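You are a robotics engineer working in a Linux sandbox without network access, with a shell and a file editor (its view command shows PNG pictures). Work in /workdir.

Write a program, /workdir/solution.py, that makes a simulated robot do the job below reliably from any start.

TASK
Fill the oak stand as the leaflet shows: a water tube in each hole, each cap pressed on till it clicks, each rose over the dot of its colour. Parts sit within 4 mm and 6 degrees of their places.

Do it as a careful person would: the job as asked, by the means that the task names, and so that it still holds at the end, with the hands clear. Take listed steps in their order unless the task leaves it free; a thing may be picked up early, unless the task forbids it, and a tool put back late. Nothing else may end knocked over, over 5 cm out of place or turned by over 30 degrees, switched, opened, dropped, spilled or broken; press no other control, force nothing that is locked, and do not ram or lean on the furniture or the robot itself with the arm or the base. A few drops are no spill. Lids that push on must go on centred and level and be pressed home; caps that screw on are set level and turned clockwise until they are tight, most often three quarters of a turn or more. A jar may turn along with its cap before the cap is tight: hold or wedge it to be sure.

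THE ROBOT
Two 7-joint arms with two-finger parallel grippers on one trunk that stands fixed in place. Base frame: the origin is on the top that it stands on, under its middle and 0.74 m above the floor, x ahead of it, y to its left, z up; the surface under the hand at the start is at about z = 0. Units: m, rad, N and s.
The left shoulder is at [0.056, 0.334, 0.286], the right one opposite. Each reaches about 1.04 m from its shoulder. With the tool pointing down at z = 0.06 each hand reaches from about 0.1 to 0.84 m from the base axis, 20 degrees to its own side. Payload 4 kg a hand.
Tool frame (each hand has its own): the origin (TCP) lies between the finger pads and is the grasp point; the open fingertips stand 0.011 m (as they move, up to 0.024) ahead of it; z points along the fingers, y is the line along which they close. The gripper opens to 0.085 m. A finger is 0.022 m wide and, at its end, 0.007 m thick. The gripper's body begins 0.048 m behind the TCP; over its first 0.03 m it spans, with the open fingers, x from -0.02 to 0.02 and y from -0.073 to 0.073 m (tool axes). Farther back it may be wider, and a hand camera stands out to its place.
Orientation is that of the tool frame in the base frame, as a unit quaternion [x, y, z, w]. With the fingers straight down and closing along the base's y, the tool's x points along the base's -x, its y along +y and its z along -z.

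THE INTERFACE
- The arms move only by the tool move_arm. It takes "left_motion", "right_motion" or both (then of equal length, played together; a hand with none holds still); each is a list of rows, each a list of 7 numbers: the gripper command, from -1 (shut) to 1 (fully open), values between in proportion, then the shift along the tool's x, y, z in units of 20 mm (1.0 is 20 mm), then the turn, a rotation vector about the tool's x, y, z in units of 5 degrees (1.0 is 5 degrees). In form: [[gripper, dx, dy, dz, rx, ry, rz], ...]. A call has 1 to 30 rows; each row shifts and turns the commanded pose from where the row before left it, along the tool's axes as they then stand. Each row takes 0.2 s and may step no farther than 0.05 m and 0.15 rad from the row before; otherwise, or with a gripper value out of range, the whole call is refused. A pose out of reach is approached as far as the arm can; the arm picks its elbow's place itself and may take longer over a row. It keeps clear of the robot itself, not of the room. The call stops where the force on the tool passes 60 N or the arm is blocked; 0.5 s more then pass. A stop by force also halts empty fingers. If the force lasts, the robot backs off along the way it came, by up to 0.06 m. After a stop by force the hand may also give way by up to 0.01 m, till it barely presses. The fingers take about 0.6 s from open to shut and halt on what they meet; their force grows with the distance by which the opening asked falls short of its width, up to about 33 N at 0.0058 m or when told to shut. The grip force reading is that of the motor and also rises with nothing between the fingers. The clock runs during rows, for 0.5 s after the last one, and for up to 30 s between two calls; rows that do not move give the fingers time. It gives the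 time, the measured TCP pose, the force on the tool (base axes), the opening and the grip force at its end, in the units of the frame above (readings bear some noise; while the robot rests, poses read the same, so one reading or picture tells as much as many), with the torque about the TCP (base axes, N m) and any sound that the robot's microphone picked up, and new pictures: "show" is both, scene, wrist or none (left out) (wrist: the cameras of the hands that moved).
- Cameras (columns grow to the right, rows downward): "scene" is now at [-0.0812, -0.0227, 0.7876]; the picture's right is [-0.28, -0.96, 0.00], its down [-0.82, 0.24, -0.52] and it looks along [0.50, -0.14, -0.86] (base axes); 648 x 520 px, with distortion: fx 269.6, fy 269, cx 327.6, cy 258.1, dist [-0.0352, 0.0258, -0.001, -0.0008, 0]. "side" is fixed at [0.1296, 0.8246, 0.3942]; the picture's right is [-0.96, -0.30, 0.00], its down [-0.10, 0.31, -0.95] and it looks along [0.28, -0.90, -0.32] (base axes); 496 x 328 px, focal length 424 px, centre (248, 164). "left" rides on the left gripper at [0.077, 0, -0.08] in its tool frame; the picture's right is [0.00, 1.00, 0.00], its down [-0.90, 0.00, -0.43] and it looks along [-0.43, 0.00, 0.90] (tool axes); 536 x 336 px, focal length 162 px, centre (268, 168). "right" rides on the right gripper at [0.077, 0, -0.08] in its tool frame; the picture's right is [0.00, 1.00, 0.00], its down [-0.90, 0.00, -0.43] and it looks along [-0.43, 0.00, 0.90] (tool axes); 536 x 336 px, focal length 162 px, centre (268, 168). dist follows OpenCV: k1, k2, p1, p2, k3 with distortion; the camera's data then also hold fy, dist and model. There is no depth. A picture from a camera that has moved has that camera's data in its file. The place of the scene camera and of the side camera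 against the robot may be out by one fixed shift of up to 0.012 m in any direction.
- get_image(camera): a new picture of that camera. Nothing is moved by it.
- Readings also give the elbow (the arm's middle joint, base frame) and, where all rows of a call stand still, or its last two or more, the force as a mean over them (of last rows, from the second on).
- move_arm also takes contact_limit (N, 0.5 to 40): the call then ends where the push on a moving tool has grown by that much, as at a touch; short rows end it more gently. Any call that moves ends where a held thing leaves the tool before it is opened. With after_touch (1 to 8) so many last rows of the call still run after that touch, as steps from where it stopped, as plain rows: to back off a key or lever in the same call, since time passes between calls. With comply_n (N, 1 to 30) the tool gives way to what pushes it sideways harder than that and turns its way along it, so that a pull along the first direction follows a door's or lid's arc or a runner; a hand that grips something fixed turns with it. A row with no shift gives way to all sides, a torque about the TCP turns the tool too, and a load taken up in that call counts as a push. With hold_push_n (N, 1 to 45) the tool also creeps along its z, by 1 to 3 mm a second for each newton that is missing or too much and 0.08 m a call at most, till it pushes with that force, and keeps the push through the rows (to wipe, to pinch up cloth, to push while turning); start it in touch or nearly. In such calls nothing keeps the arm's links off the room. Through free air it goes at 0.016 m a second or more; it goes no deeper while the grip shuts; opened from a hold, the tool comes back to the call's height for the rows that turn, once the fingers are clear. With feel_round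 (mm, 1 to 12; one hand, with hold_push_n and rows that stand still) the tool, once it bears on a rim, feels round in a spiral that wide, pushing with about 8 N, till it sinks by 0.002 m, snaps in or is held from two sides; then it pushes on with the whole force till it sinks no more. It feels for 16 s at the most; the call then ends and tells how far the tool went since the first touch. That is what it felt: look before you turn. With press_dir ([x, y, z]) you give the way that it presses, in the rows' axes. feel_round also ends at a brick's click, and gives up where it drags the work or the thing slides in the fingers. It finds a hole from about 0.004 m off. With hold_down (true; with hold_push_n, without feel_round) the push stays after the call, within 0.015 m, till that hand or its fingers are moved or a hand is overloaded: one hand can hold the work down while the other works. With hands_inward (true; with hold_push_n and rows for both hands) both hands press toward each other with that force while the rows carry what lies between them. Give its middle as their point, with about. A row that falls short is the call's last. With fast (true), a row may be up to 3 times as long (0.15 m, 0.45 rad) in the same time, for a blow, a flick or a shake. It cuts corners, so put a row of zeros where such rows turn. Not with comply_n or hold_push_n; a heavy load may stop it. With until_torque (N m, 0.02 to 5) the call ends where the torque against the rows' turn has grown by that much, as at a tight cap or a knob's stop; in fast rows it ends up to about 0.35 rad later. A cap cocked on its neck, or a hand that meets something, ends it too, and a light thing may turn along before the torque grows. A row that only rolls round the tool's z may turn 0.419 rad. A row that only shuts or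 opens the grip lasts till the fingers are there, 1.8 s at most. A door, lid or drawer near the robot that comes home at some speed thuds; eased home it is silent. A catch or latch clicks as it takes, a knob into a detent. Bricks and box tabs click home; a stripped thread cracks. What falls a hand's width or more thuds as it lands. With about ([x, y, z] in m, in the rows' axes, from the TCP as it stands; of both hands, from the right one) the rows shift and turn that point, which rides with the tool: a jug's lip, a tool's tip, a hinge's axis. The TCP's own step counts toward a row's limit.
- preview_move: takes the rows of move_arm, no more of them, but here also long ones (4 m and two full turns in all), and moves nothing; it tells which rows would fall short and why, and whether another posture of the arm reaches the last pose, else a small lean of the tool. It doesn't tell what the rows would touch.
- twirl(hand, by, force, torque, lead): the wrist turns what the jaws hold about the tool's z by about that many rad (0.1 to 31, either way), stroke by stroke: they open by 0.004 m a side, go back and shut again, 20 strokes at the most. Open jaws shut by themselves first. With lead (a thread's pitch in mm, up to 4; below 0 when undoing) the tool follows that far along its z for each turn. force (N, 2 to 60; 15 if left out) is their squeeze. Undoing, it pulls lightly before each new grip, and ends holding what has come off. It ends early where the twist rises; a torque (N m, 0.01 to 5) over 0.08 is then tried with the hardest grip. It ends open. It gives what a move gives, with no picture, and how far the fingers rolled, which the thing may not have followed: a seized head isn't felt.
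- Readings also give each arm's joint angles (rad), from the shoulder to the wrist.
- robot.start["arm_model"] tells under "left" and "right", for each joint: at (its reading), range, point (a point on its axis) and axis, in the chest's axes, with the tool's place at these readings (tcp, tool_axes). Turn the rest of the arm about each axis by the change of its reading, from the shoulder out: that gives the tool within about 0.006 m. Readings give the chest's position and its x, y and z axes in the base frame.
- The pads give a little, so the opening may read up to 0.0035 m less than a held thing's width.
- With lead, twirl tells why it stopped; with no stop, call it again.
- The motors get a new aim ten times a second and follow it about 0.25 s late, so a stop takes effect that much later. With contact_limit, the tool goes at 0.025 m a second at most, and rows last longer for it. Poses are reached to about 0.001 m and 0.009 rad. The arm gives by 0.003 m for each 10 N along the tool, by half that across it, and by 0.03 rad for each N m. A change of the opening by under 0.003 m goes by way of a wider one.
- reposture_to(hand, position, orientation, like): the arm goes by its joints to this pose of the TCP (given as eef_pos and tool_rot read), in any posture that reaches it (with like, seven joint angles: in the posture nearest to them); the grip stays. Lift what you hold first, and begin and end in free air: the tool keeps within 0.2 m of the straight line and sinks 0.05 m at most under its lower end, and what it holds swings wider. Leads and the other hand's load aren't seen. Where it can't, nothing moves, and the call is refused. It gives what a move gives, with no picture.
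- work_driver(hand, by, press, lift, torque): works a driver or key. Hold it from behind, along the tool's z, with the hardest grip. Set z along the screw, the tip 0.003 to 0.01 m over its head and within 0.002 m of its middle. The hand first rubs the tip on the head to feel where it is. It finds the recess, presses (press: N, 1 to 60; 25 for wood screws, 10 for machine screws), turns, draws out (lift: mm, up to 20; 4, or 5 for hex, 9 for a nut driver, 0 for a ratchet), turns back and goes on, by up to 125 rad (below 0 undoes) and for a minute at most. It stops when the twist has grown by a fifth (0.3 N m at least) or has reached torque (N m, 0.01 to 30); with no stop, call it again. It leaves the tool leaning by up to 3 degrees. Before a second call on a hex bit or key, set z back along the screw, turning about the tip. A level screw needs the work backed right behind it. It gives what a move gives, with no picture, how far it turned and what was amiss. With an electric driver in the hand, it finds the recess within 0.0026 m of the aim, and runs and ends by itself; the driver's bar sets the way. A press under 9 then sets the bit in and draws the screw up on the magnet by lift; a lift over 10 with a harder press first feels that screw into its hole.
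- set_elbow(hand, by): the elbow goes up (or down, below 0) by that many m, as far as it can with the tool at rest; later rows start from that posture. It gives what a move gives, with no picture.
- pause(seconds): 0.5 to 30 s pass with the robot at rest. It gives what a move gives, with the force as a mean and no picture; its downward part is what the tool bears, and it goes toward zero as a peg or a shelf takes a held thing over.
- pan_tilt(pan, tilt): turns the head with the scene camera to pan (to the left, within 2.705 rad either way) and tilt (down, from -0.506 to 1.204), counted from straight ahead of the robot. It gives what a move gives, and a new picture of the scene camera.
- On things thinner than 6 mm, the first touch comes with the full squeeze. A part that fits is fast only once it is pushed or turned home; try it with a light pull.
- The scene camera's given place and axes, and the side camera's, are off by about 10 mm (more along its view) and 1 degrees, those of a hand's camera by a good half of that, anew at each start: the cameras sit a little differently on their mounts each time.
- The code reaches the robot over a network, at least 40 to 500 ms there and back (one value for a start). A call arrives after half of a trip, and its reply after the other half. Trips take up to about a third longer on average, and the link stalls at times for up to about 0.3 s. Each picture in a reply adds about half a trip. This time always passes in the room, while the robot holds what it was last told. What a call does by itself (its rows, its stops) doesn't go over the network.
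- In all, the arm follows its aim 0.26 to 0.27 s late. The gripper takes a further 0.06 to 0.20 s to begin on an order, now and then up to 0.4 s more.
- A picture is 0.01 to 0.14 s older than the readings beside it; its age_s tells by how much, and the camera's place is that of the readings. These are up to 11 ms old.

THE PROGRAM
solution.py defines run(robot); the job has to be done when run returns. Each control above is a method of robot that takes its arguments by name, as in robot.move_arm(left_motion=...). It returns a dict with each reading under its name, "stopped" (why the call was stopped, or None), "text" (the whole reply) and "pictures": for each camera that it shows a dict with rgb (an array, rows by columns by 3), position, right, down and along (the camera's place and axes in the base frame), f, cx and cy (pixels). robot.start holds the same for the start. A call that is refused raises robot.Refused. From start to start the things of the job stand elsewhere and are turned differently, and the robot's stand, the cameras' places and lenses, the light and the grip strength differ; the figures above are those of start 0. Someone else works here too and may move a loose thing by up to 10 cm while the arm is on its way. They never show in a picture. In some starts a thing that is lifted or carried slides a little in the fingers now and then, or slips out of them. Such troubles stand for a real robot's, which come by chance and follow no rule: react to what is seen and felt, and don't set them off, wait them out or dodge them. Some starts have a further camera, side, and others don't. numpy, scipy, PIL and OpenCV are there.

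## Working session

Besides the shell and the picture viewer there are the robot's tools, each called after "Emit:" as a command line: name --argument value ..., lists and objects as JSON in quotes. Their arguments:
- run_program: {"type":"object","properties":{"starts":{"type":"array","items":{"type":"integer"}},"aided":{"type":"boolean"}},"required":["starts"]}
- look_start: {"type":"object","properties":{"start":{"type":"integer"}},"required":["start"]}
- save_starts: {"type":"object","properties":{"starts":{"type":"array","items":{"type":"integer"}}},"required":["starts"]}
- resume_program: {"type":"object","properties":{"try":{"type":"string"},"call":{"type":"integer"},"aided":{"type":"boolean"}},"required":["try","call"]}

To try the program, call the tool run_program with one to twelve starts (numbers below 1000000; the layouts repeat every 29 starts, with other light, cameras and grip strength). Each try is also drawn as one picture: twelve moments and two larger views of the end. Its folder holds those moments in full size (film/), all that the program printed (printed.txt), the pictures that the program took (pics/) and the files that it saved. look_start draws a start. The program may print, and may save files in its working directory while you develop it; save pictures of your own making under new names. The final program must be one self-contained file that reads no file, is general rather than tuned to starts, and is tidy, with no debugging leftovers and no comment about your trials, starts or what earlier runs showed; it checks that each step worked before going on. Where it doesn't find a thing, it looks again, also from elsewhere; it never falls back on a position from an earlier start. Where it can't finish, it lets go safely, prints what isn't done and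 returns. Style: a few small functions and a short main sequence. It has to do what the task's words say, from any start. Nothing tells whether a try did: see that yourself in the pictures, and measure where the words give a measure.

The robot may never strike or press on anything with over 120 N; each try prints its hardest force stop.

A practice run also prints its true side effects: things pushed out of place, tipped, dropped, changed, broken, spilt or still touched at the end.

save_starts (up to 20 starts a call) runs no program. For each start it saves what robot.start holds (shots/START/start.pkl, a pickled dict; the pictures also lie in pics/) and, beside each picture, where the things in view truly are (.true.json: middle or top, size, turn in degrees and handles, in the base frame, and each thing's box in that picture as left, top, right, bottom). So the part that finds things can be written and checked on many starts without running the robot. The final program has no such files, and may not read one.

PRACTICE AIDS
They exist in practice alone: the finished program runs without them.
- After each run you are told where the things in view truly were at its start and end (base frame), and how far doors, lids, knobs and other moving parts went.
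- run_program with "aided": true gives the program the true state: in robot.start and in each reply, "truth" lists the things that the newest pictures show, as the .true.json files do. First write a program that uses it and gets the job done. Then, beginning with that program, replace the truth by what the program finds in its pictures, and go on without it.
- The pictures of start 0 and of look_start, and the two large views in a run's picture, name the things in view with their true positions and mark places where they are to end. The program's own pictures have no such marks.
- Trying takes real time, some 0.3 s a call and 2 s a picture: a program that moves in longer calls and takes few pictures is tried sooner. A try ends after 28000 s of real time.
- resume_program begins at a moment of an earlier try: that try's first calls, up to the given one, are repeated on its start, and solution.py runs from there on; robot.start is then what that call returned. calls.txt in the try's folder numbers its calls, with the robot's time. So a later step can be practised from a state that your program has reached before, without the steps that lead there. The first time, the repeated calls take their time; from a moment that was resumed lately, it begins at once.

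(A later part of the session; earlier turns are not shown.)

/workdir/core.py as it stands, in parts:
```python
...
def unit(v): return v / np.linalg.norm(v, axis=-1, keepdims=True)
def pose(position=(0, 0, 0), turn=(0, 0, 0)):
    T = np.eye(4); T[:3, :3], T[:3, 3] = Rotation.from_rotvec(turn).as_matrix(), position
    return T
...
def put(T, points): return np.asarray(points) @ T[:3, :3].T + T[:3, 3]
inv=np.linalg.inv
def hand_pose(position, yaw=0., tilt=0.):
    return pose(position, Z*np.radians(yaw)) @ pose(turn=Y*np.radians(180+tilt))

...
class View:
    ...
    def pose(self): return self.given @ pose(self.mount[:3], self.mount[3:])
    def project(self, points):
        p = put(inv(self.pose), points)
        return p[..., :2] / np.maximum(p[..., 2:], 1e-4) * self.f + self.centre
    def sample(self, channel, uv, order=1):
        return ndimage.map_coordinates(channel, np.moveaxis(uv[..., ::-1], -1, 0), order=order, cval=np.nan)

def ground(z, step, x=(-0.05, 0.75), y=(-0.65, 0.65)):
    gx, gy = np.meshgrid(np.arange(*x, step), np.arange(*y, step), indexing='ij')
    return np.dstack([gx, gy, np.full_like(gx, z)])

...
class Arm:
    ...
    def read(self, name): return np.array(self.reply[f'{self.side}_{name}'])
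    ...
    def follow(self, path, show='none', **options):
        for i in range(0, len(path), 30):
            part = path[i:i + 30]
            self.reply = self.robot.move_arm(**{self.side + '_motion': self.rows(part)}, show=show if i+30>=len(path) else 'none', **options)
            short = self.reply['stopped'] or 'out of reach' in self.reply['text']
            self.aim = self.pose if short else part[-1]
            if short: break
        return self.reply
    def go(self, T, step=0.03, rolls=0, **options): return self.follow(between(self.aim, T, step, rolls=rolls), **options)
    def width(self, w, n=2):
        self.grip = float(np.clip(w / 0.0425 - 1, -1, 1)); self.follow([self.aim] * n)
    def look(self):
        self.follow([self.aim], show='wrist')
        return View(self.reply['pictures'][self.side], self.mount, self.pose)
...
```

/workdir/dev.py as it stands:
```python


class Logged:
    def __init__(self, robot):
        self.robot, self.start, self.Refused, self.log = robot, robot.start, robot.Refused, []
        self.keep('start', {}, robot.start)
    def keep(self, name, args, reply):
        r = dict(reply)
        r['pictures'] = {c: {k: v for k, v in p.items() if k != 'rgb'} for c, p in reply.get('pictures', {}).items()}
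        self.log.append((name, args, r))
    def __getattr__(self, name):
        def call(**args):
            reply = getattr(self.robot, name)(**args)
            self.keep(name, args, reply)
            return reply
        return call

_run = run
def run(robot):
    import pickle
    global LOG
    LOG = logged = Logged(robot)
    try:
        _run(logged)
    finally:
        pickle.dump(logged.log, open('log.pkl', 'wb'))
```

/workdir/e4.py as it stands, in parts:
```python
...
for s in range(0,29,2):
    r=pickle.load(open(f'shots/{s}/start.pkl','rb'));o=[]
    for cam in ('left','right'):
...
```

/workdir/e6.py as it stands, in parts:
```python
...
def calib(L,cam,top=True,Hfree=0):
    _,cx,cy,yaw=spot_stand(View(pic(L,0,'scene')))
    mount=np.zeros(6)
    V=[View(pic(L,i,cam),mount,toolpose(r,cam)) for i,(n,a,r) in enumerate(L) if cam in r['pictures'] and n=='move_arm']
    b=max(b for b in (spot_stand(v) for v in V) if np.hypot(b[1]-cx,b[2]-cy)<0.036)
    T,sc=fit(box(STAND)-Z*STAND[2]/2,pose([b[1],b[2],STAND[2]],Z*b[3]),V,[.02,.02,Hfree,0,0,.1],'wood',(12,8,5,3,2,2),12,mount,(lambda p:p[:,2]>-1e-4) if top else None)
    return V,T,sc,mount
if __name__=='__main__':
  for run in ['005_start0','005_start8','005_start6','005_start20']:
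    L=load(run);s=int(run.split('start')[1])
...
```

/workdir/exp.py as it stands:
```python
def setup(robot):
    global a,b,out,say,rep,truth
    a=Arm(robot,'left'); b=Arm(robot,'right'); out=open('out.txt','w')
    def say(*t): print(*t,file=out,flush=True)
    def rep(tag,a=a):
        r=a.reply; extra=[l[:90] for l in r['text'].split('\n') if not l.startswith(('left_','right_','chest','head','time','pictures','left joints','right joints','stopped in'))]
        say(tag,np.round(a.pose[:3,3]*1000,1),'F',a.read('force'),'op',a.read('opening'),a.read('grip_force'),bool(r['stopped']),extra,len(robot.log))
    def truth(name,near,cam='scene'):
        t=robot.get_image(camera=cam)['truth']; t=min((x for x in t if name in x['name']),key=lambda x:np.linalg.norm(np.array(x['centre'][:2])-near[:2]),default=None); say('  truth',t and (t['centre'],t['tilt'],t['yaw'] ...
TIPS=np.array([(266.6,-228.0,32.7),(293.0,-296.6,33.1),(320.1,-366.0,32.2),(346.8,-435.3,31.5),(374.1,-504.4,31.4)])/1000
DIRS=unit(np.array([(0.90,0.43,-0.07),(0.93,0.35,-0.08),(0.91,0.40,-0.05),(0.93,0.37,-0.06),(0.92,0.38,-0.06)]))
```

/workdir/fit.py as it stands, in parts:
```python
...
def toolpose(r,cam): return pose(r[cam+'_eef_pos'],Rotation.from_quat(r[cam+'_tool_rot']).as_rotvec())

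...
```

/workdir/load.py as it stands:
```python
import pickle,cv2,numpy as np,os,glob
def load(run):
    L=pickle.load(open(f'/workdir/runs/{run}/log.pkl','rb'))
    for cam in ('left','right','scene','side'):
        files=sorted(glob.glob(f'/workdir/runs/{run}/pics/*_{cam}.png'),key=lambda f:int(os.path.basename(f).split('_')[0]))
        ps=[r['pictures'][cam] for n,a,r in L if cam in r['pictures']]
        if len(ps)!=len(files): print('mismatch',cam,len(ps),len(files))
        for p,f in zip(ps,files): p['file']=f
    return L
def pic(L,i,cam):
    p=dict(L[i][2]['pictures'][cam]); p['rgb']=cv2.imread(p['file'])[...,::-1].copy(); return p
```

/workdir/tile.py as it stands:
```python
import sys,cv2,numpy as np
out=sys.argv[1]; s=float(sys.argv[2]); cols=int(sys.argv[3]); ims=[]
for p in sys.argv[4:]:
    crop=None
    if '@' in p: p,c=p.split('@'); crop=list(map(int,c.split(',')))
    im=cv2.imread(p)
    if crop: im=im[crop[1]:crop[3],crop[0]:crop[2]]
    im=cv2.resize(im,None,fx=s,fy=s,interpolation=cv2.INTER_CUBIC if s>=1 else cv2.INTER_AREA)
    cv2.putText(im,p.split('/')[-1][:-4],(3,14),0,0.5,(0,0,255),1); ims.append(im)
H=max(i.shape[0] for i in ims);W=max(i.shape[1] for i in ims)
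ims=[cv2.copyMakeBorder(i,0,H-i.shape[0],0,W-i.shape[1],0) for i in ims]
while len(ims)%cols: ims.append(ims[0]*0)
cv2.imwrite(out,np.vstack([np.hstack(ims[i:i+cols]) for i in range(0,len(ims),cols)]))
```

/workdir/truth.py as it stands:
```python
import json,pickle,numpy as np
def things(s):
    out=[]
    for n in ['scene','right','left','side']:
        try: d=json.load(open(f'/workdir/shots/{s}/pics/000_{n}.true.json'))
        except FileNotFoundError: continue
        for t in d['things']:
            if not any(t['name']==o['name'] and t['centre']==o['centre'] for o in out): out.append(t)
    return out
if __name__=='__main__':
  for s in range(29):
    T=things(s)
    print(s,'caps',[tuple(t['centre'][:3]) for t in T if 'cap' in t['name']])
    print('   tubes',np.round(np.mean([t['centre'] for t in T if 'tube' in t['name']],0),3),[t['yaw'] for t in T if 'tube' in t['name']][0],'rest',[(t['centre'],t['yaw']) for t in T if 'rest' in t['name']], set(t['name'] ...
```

View /workdir/v/a.png

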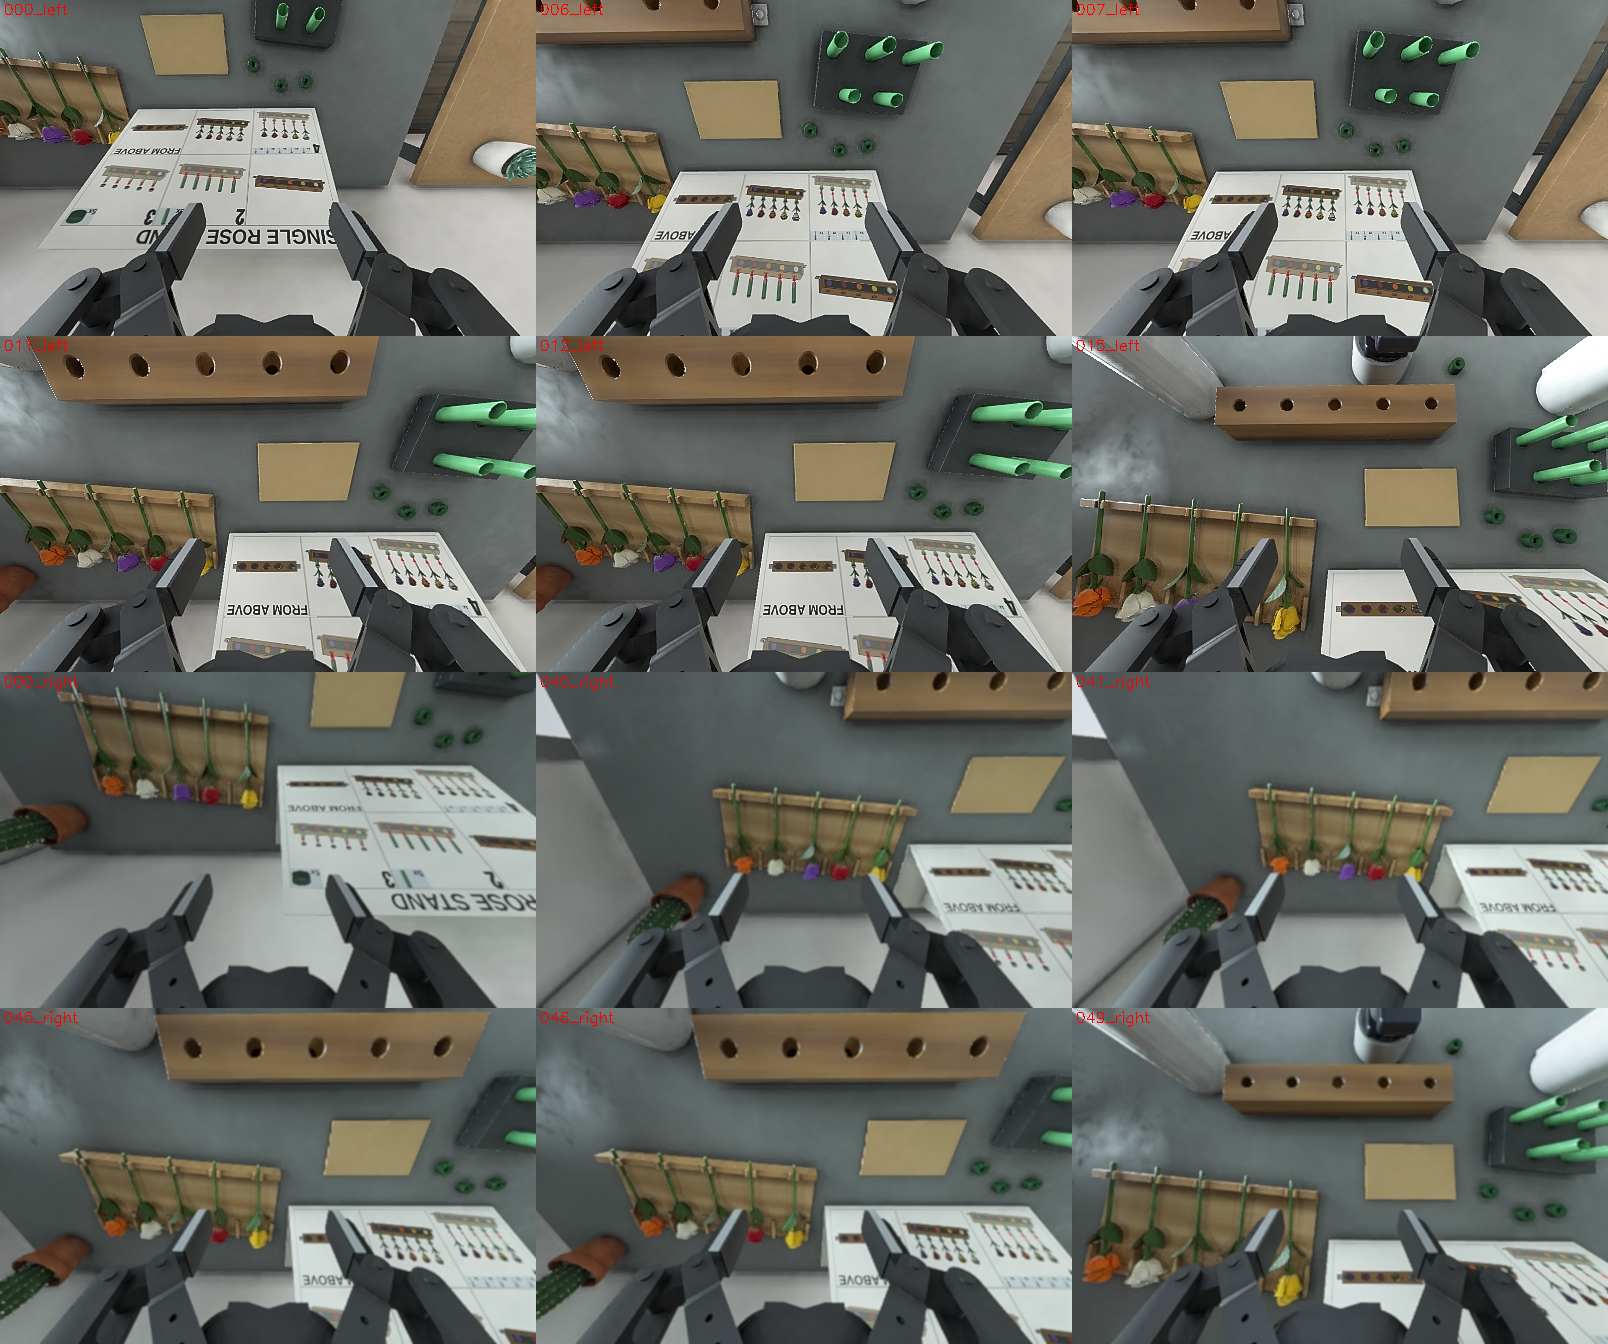

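```bash
cd /workdir; ls runs/011_start0/pics runs/017_start0/pics | grep png | tr '\n' ' '; python tile.py v/a.png 1.5 2 runs/004_start0/pics/025_right.png runs/004_start0/pics/027_right.png $(ls runs/017_start0/pics/*_right.png | sed -n '2p;3p')
```

```text
000_left.png 000_right.png 000_scene.png 000_side.png 002_left.png 005_left.png 013_right.png 036_right.png 047_right.png 071_right.png 082_right.png 105_right.png 116_right.png 138_right.png 148_right.png 170_right.png 260_right.png 264_right.png 265_right.png 268_right.png 269_right.png 273_right.png 274_side.png 280_right.png 281_right.png 283_right.png 285_right.png 286_right.png 287_side.png 305_right.png 356_right.png 357_right.png 360_right.png 361_right.png 364_right.png 365_side.png 372_right.png 373_right.png 375_right.png 377_right.png 378_right.png 379_side.png 396_right.png 434_right.png 435_right.png 437_right.png 438_right.png 443_right.png 444_side.png 450_right.png 451_right.png 454_right.png 456_right.png 457_right.png 458_side.png 
```

View /workdir/v/a.png

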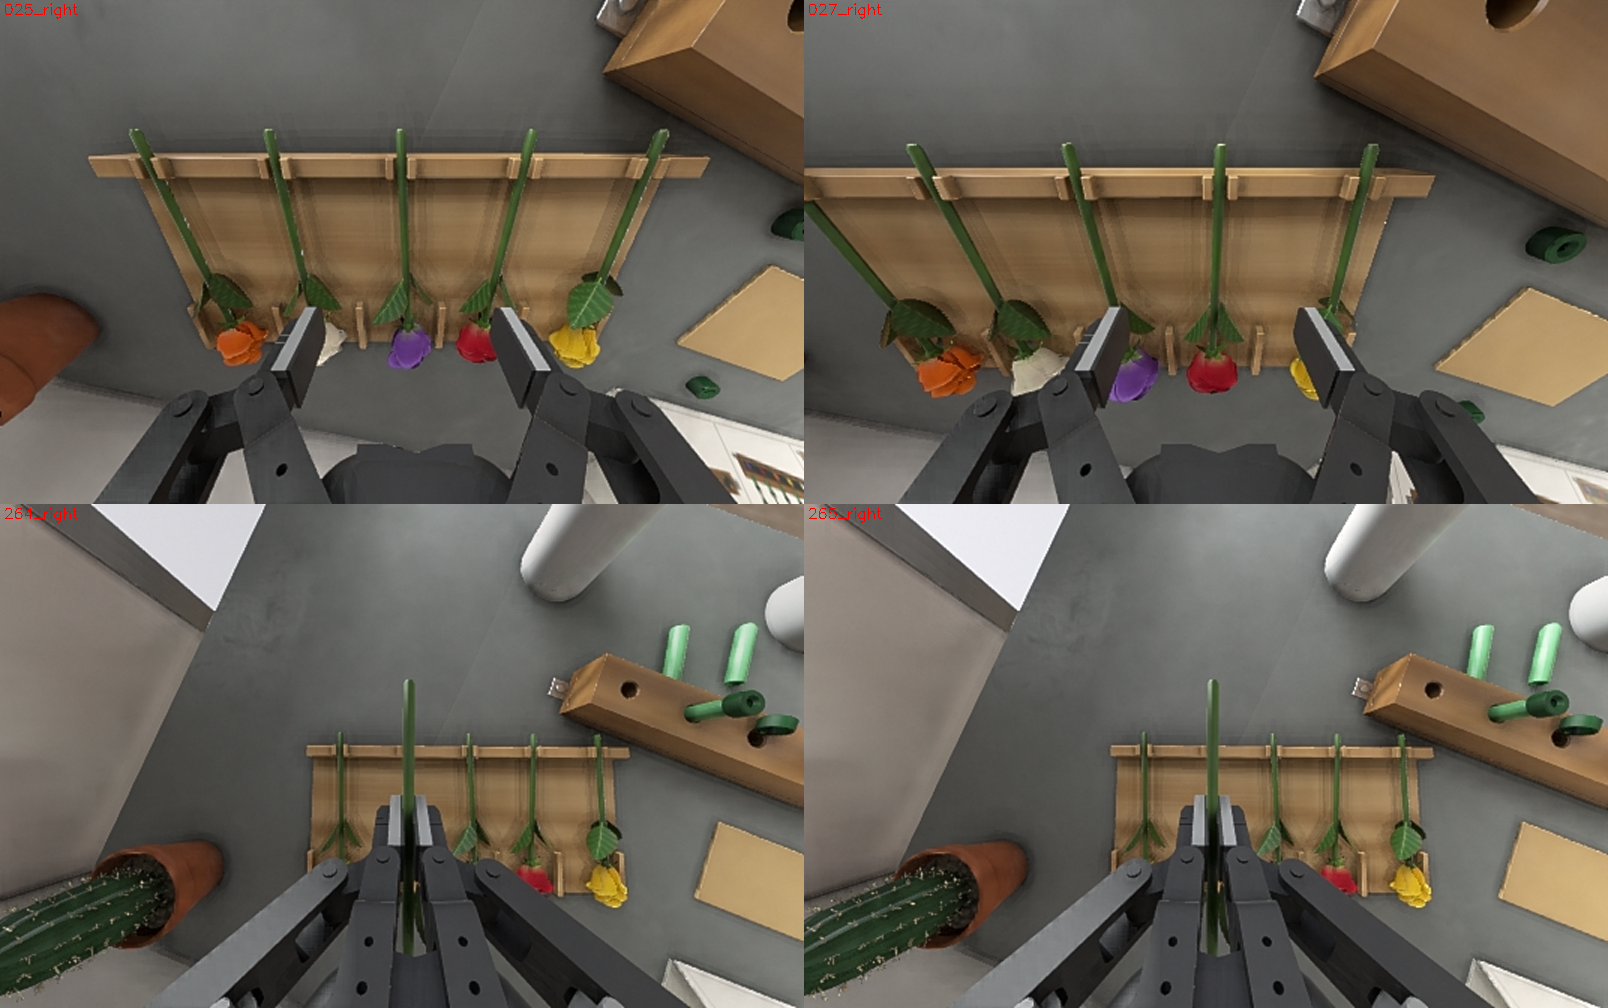

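```bash
cd /workdir; cat > body.py <<'E'
def run(robot):
    setup(robot)
    def st(h): return f"{h.read('opening')*1000:.1f}/{h.read('grip_force'):.1f}"
    def pinch(lo,hi):
        res=[]
        for i in range(30):
            b.width(0.0085,1); b.width(0.0053,2); res.append(st(b))
            if lo<b.read('grip_force')<hi: break
        say('pinch',*res)
    def fine(T):
        b.go(T,0.01)
        for i in range(4):
            b.follow([b.aim])
            e=(inv(T)@b.pose)[:3,3]
            if abs(e[1])<0.0004: break
            b.go(b.aim@pose(-Y*e[1]))
    a.go(hand_pose([0.3,0.3,0.25]))
    for k in range(5):
        tip,d=TIPS[k],DIRS[k]
        yaw=np.degrees(np.arctan2(d[1],d[0]))
        if k<2:
            g=tip+d*0.07
            b.width(0.02)
            H=lambda p: hand_pose(p,yaw,20 if k else 0)@pose(-Z*0.006)
            b.go(H(g+Z*0.12)); b.go(H(g+Z*0.03),0.02); fine(H(g)); rep('down',b)
            if k==0:
                b.width(0.0085)
                r=robot.twirl(hand='right',by=-0.1,force=8,lead=-0.1); b.reply=r; b.aim=b.pose; rep('twirl',b); say(r['text'])
            else:
                pinch(2.5,6)
                for w in (0.0049,0.0045,0.004,0.0035,0.003):
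                    b.width(w,3); say(w,st(b))
            b.width(0.02)
            b.go(H(g+Z*0.12))
        else:
            g=tip+d*(0.170 if k<4 else 0.15); g[2]=0.034
            H=lambda p: hand_pose(p,yaw,0)
            b.width(0.046)
            b.go(H(g+Z*0.12)); b.go(H(g+Z*0.03),0.02); b.look(); b.go(H(g),0.005,contact_limit=4); rep('down',b); b.look()
            for w in np.arange(0.042,0.006,-0.0035):
                b.width(w,3); say(round(w,4),st(b))
                if b.read('grip_force')>(4 if k!=3 else 25): break
            b.look()
            b.go(H(g+Z*0.08),0.015); b.follow([b.aim]*10); b.look(); rep('up',b); truth('rose',g,'right'); robot.get_image(camera='scene')
            b.go(H(g+Z*0.002),0.01,contact_limit=4); b.width(0.046); b.go(H(g+Z*0.12))
E
cat core.py exp.py body.py dev.py > solution.py
```

```text
(no output)
```

Emit:
run_program --starts '[0]' --aided true

```text
start 0: the program ran to its end; ended at 154 s after 96 calls; force stops 0; side effects: tube rose0 broken; tube rose1 broken; tube rose3 broken; picture: runs/018_start0/film.png
truly, at the start (base frame, m): water tube middle [0.23, 0.304, 0.045], turned -92.0 degrees; single rose middle [0.435, -0.399, 0.027], turned -69.0 degrees; water tube middle [0.228, 0.248, 0.045], turned -92.0 degrees; single rose middle [0.353, -0.188, 0.026], turned -62.0 degrees; water tube middle [0.225, 0.193, 0.045], turned -92.0 degrees; single rose middle [0.462, -0.468, 0.027], turned -67.0 degrees; water tube middle [0.285, 0.274, 0.045], turned -92.0 degrees; single rose middle [0.382, -0.262, 0.027], turned -70.0 degrees; water tube middle [0.282, 0.218, 0.045], turned -92.0 degrees; single rose middle [0.408, -0.33, 0.029], turned -65.0 degrees; pierced cap middle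 [0.165, 0.078, 0.007], turned 11.0 degrees; pierced cap middle [0.438, 0.048, 0.007], turned 144.0 degrees; pierced cap middle [0.354, 0.212, 0.007], turned 131.0 degrees; pierced cap middle [0.152, 0.278, 0.007], turned 107.0 degrees; pierced cap middle [0.268, -0.052, 0.007], turned 12.0 degrees; stem rest middle [0.415, -0.328, 0.018], turned -69.0 degrees
truly, at the end (base frame, m): water tube middle [0.23, 0.304, 0.045], turned -92.0 degrees; single rose middle [0.438, -0.401, 0.027], turned -69.0 degrees; water tube middle [0.228, 0.248, 0.045], turned -92.0 degrees; single rose middle [0.351, -0.187, 0.026], turned -58.0 degrees; water tube middle [0.225, 0.193, 0.045], turned -92.0 degrees; single rose middle [0.461, -0.463, 0.027], turned -72.0 degrees; water tube middle [0.285, 0.274, 0.045], turned -92.0 degrees; single rose middle [0.383, -0.263, 0.027], turned -70.0 degrees; water tube middle [0.282, 0.218, 0.045], turned -92.0 degrees; single rose middle [0.409, -0.333, 0.029], turned -64.0 degrees; pierced cap middle [0.165, 0.078, 0.007], turned 11.0 degrees; pierced cap middle [0.438, 0.048, 0.007], turned 144.0 degrees; pierced cap middle [0.354, 0.212, 0.007], turned 131.0 degrees; pierced cap middle [0.152, 0.278, 0.007], turned 107.0 degrees; pierced cap middle [0.268, -0.052, 0.007], turned 12.0 degrees; cactus middle [0.59, -0.61, 0.081], turned -90.0 degrees
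```

```bash
cd /workdir; cat runs/018_start0/out.txt | cut -c1-260;  python tile.py v/a.png 0.75 4 $(ls runs/018_start0/pics/*_right.png | tail -n +2)
```

```text
down [ 329.3 -198.2   33.7] F [-0.6 -0.6 -0.1] op 0.0201 0.1 False [] 7
twirl [ 329.1 -198.3   33.7] F [-0.1  0.8 -0.2] op 0.0126 0.1 False ['fingers rolled: -0.087', 'strokes: 1'] 9
time: 21.2
left_eef_pos: [0.299, 0.2993, 0.25]
left_tool_rot: [0.0, 1.0, 0.0, 0.001]
left_force: [-0.1, -1.5, 0.5]
left_mean force: [-0.05, -0.03, -0.06]
left_torque: [0.0, 0.01, 0.02]
left_opening: 0.0851
left_grip_force: 0.1
left_joint angles: [-1.173, 0.646, -1.958, 2.117, 0.609, 1.347, 2.119]
left_elbow: [0.1432, 0.5666, 0.6246]
right_eef_pos: [0.3291, -0.1983, 0.0337]
right_tool_rot: [-0.255, 0.967, -0.001, -0.001]
right_force: [-0.1, 0.8, -0.2]
right_mean force: [0.18, -0.09, 0.05]
right_torque: [0.0, 0.01, -0.01]
right_opening: 0.0126
right_grip_force: 0.1
right_joint angles: [0.148, 0.588, -0.407, 2.321, 0.703, 0.351, 2.494]
right_elbow: [0.2897, -0.3012, 0.6375]
chest position: [0.0001, 0.0001, 0.2857]
chest axes: [[1.0, 0.0, 0.0], [0.0, 1.0, 0.0], [0.0, 0.0, 1.0]]
head pan, tilt: [-0.279, 1.026]
fingers rolled: -0.087
strokes: 1
down [ 360.8 -271.2   33.4] F [ 0.2 -0.3  1. ] op 0.02 0.1 False [] 16
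pinch 6.0/0.3 5.6/2.1 6.1/0.1 5.2/2.4 5.6/1.4 5.9/0.0 5.1/3.6
0.0049 5.1/2.9
0.0045 4.1/28.4
0.004 3.4/28.5
0.0035 3.4/28.3
0.003 3.4/28.4
down [ 476.8 -297.2   35.6] F [-0.5  0.3  0.6] op 0.0459 0.0 True [] 42
0.042 42.2/0.3
0.0385 39.4/0.1
0.035 35.6/1.0
0.0315 34.2/7.9
up [ 475.1 -296.8  114. ] F [-0.5  0.6 -0.8] op 0.0342 7.8 False [] 51
  truth ([0.41, -0.332, 0.111], 94, -63.0, [0.074, 0.148])
down [ 503.8 -372.1   33.8] F [-0.2 -0.9  0.1] op 0.0464 0.0 False [] 61
0.042 43.2/3.6
0.0385 41.9/11.9
0.035 39.3/14.0
0.0315 36.9/18.8
0.028 34.9/26.2
up [ 504.6 -373.   114.2] F [-0.3 -0.2  0. ] op 0.0341 19.6 False [] 71
  truth ([0.438, -0.401, 0.106], 93, -69.0, [0.078, 0.133])
down [ 512.6 -447.3   33.4] F [-0.3 -0.7 -0.4] op 0.0465 0.0 False [] 81
0.042 42.3/0.0
0.0385 38.0/0.0
0.035 35.0/0.0
0.0315 31.6/0.1
0.028 29.3/2.1
0.0245 27.9/12.9
up [ 512.  -447.7  113.3] F [ 0.3 -0.1  0.1] op 0.0276 12.1 False [] 92
  truth ([0.462, -0.469, 0.106], 93, -68.0, [0.079, 0.134])
```

View /workdir/v/a.png

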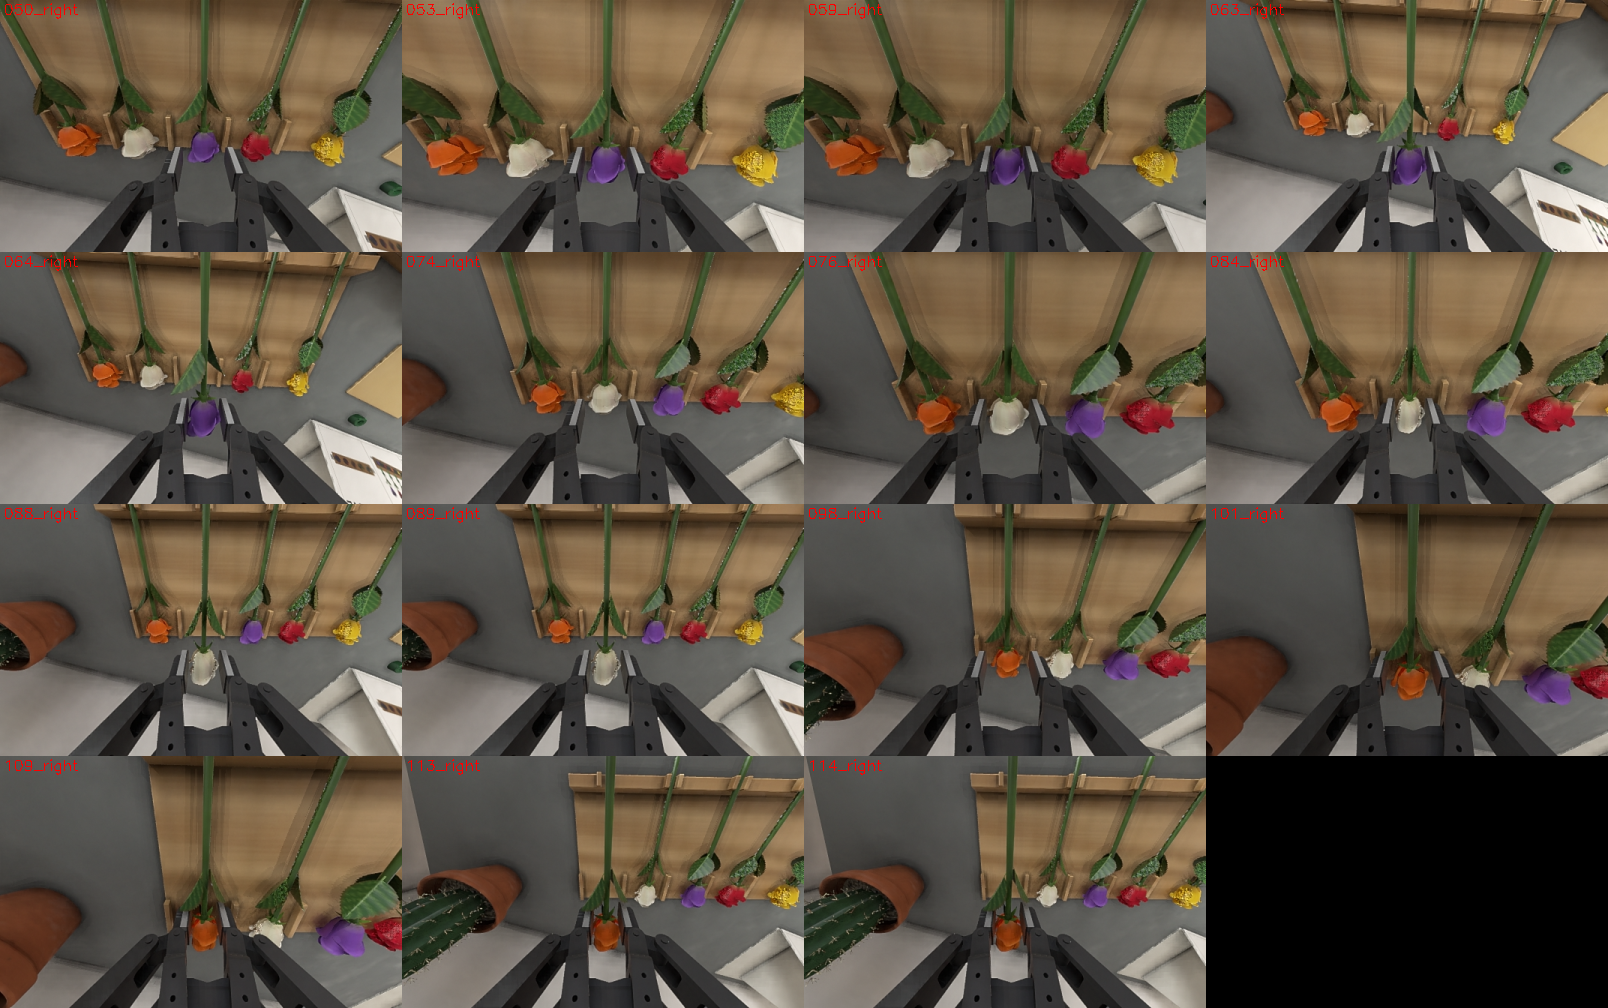

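```bash
cd /workdir; cat > e9.py <<'E'
from e6 import *
L=load('005_start0')
V,T,sc,m=calib(L,'right'); print(T[:3,3],m)
L2=load('018_start0')
W=[View(pic(L2,i,'right'),m,toolpose(r,'right')) for i,(n,a,r) in enumerate(L2) if 'right' in r['pictures'] and n=='move_arm']
L3=load('004_start0')
W=[View(pic(L3,i,'right'),m,toolpose(r,'right')) for i,(n,a,r) in enumerate(L3) if 'right' in r['pictures'] and n=='move_arm'][-2:]+W[:2]
R=pose([0.415,-0.328,0],Z*np.radians(21))
rows=[]
for z in (0.004,0.012,0.02,0.028):
    gx,gy=np.meshgrid(np.arange(0.10,0.03,-0.0003),np.arange(0.2,-0.2,-0.0003),indexing='ij')
    P=put(R,np.dstack([gx,gy,gx*0+z]))
    ims=[np.nan_to_num(np.dstack([v.sample(v.rgb[...,c],v.project(P)) for c in range(3)])) for v in W]
    im=(ims[0]+ims[2])/2
    rows.append(im)
cv2.imwrite('v/a.png',np.clip(np.vstack(rows)[...,::-1]*1.4,0,255))
E
python e9.py; python tile.py v/b.png 3 1 runs/018_start0/pics/053_right.png@0,140,536,280 runs/018_start0/pics/076_right.png@60,140,536,280
```

```text
[ 0.21 -0.08  0.05] [-0.01 -0.01 -0.01 -0.01  0.01 -0.  ]Traceback (most recent call last):
  File "/workdir/e9.py", line 6, in <module>
    L3=load('004_start0')
  File "/workdir/load.py", line 6, in load
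    ps=[r['pictures'][cam] for n,a,r in L if cam in r['pictures']]
                               ^^^^^
ValueError: too many values to unpack (expected 3)
```

View /workdir/v/a.png

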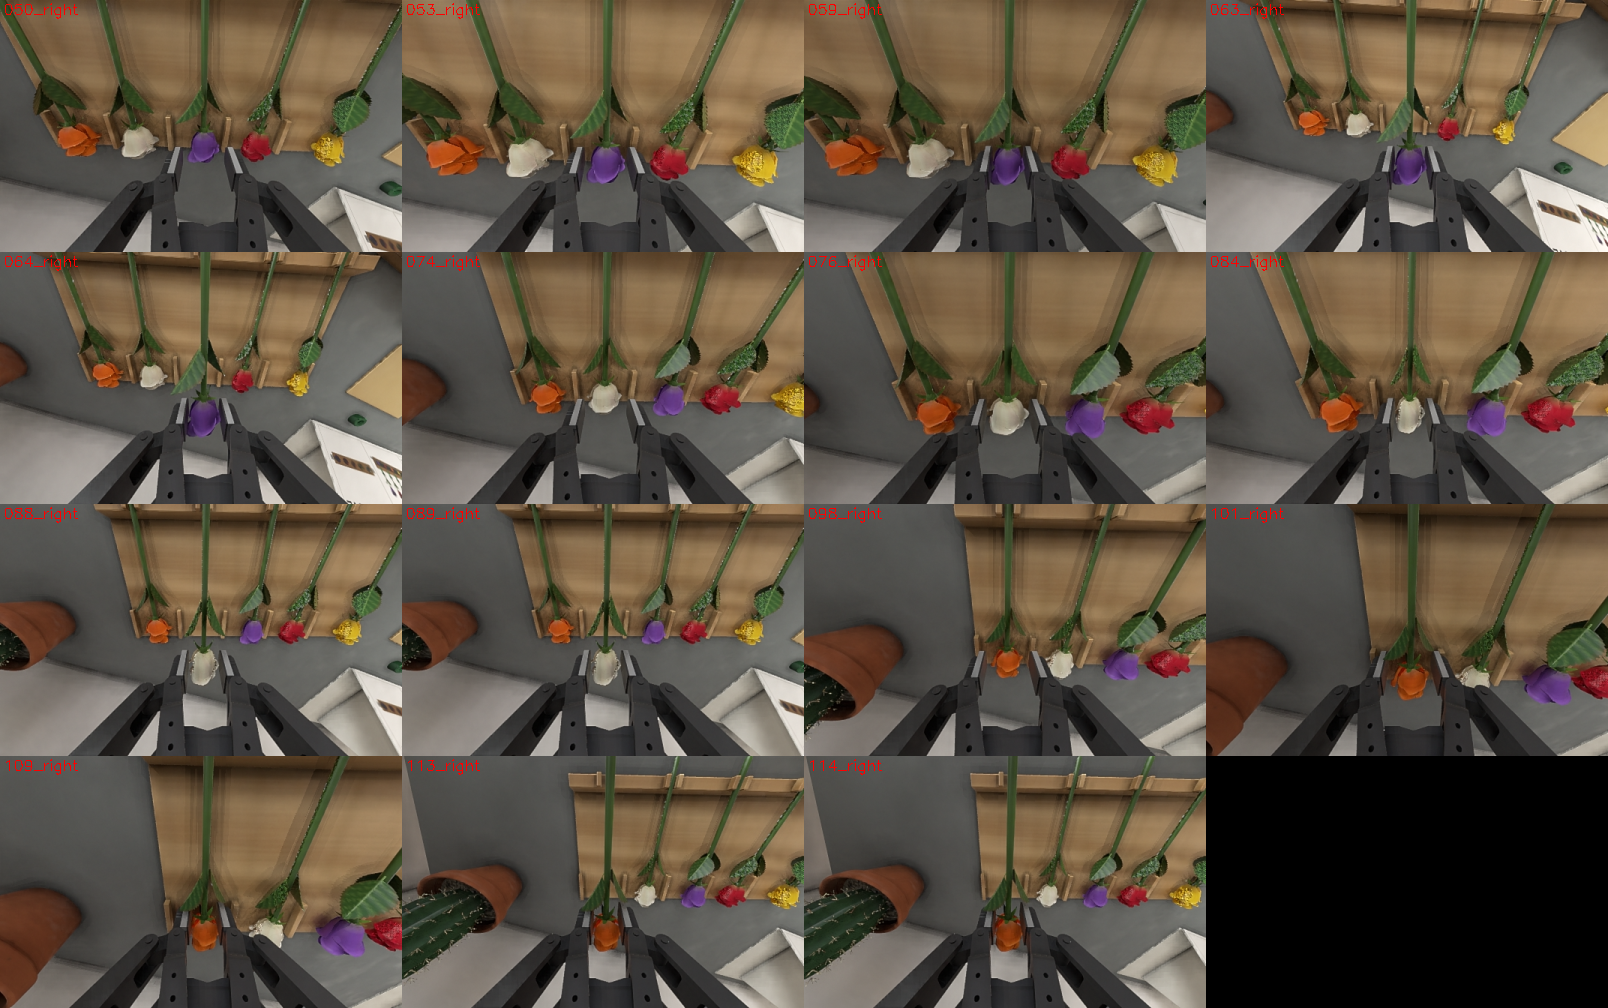

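View /workdir/v/b.png

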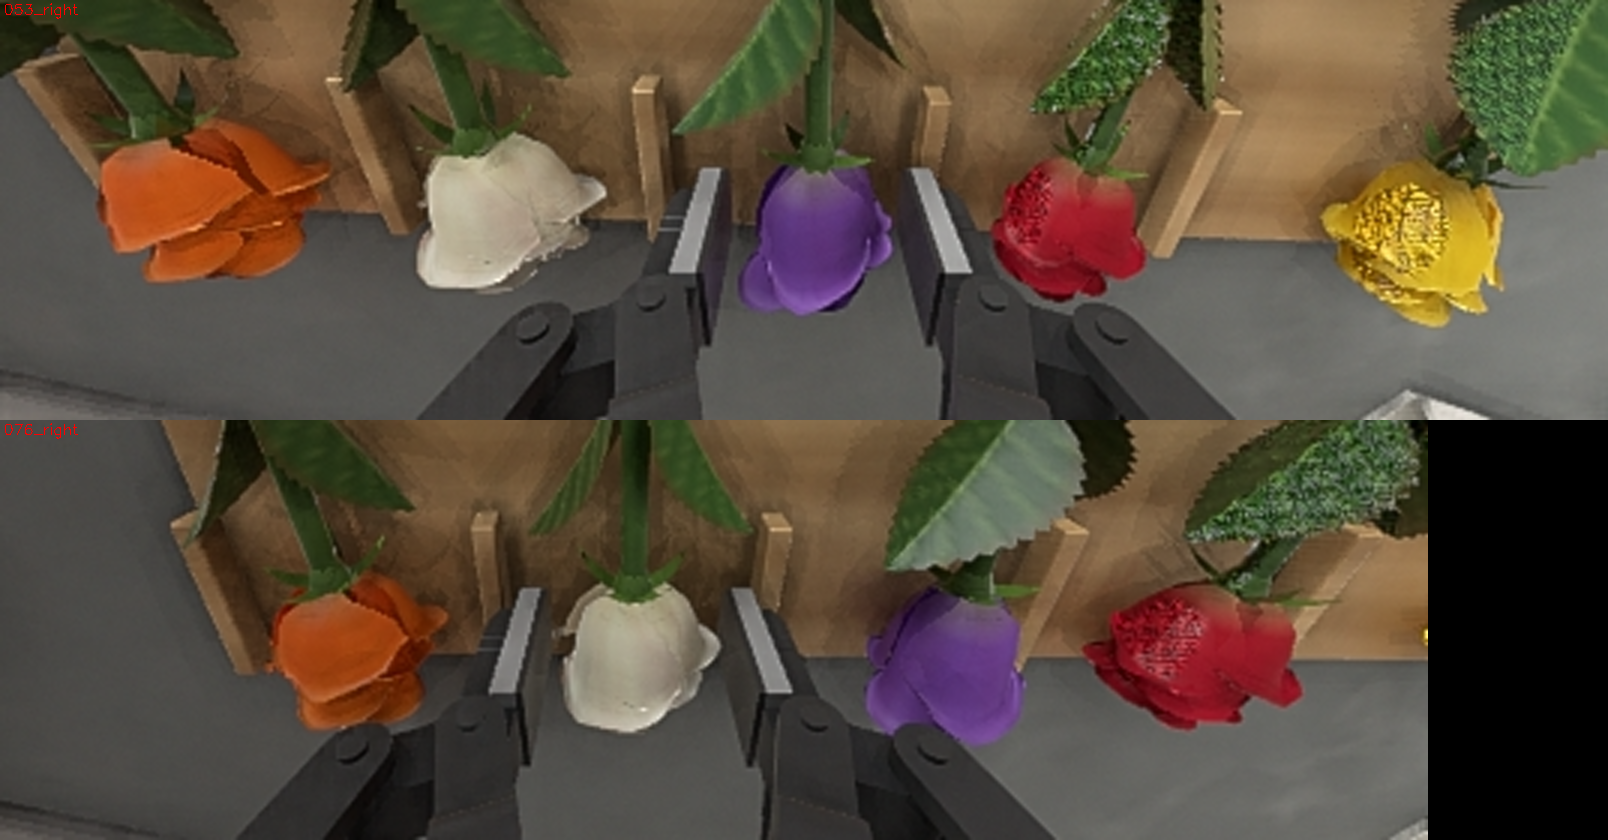

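```bash
cd /workdir; cat > e9.py <<'E'
from e6 import *
L=load('005_start0')
V,T,sc,m=calib(L,'right'); print(T[:3,3],m*1000)
L2=load('018_start0')
W={r['pictures']['right']['file'][-13:-10]:View(pic(L2,i,'right'),m,toolpose(r,'right')) for i,(n,a,r) in enumerate(L2) if 'right' in r['pictures'] and n=='move_arm'}
R=pose([0.415,-0.328,0],Z*np.radians(21))
def ray(v,uv): 
    P=inv(R)@v.pose; d=P[:3,:3]@np.append((np.array(uv)-v.centre)/v.f,1); return P[:3,3],unit(d)
def tri(*rs):
    A=sum(np.eye(3)-np.outer(d,d) for o,d in rs); b=sum((np.eye(3)-np.outer(d,d))@o for o,d in rs); return np.linalg.solve(A,b)*1000
a=lambda x,y: ray(W['053'],(x/3-.5,140+y/3-.5)); b=lambda x,y: ray(W['076'],(60+x/3-.5,140+(y-420)/3-.5))
print('fence W|P near top',tri(a(646,92),b(776,530)),'near foot',tri(a(650,76),b(775,514)))
print('fence O|W near top',tri(a(338,92),b(484,530)))
print('fence P|R near top',tri(a(937,102),b(1078,533)))
print('fence end near top',tri(a(25,78),b(181,528)),'far top',tri(a(398,234),b(490,656)))
print('calyx P',tri(a(820,158),b(975,592)),'calyx W',tri(a(470,140),b(632,585)))
for k in ('053','076'): print(put(inv(R),W[k].hand[:3,3])*1000)
E
python e9.py
```

```text
[ 0.21 -0.08  0.05] [-5.17 -5.93 -8.05 -9.22  9.56 -3.62]
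fence W|P near top [ 40.87 -38.77  10.73] near foot [ 38.02 -38.49   7.27]
fence O|W near top [  41.78 -112.41   13.84]
fence P|R near top [37.62 33.85 15.52]
fence end near top [  43.08 -188.57   12.2 ] far top [  91.59 -117.66    7.  ]
calyx P [48.58  5.41 25.52] calyx W [ 48.08 -75.64  25.12]
[68.73  6.61 35.6 ]
[ 67.12 -73.22  34.1 ]
```

```bash
cd /workdir; cat > e10.py <<'E'
from fit import *
import pickle
from truth import things
ims=[]
for s in range(0,29):
    st=pickle.load(open(f'shots/{s}/start.pkl','rb'))
    p=st['pictures']['scene']; v=View(p)
    g=ground(0,0.0045,(0.9,-0.1)[::-1],(-0.8,0.6))[::-1,::-1]
    q=put(inv(v.pose),g).reshape(-1,3)
    uv=cv2.projectPoints(q,np.zeros(3),np.zeros(3),np.array([[p['f'],0,p['cx']],[0,p.get('fy',p['f']),p['cy']],[0,0,1]]),np.array(p.get('dist',[0]*5),float))[0].reshape(*g.shape[:2],2)
    im=np.nan_to_num(np.dstack([v.sample(v.rgb[...,c],uv) for c in range(3)]))[...,::-1].clip(0,255).astype(np.uint8).copy()
    for x in (0.6,0.7,0.8): r=int((0.9-x)/0.0045); im[r,::3]=(0,0,255)
    for y in (-0.6,-0.7): c=int((0.6-y)/0.0045); im[::3,c]=(255,0,0)
    cv2.putText(im,str(s),(3,14),0,0.5,(0,0,255),1); ims.append(im)
ims.append(im*0)
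cv2.imwrite('v/a.png',np.vstack([np.hstack(ims[i:i+5]) for i in range(0,30,5)]))
E
python e10.py
```

```text
(no output)
```

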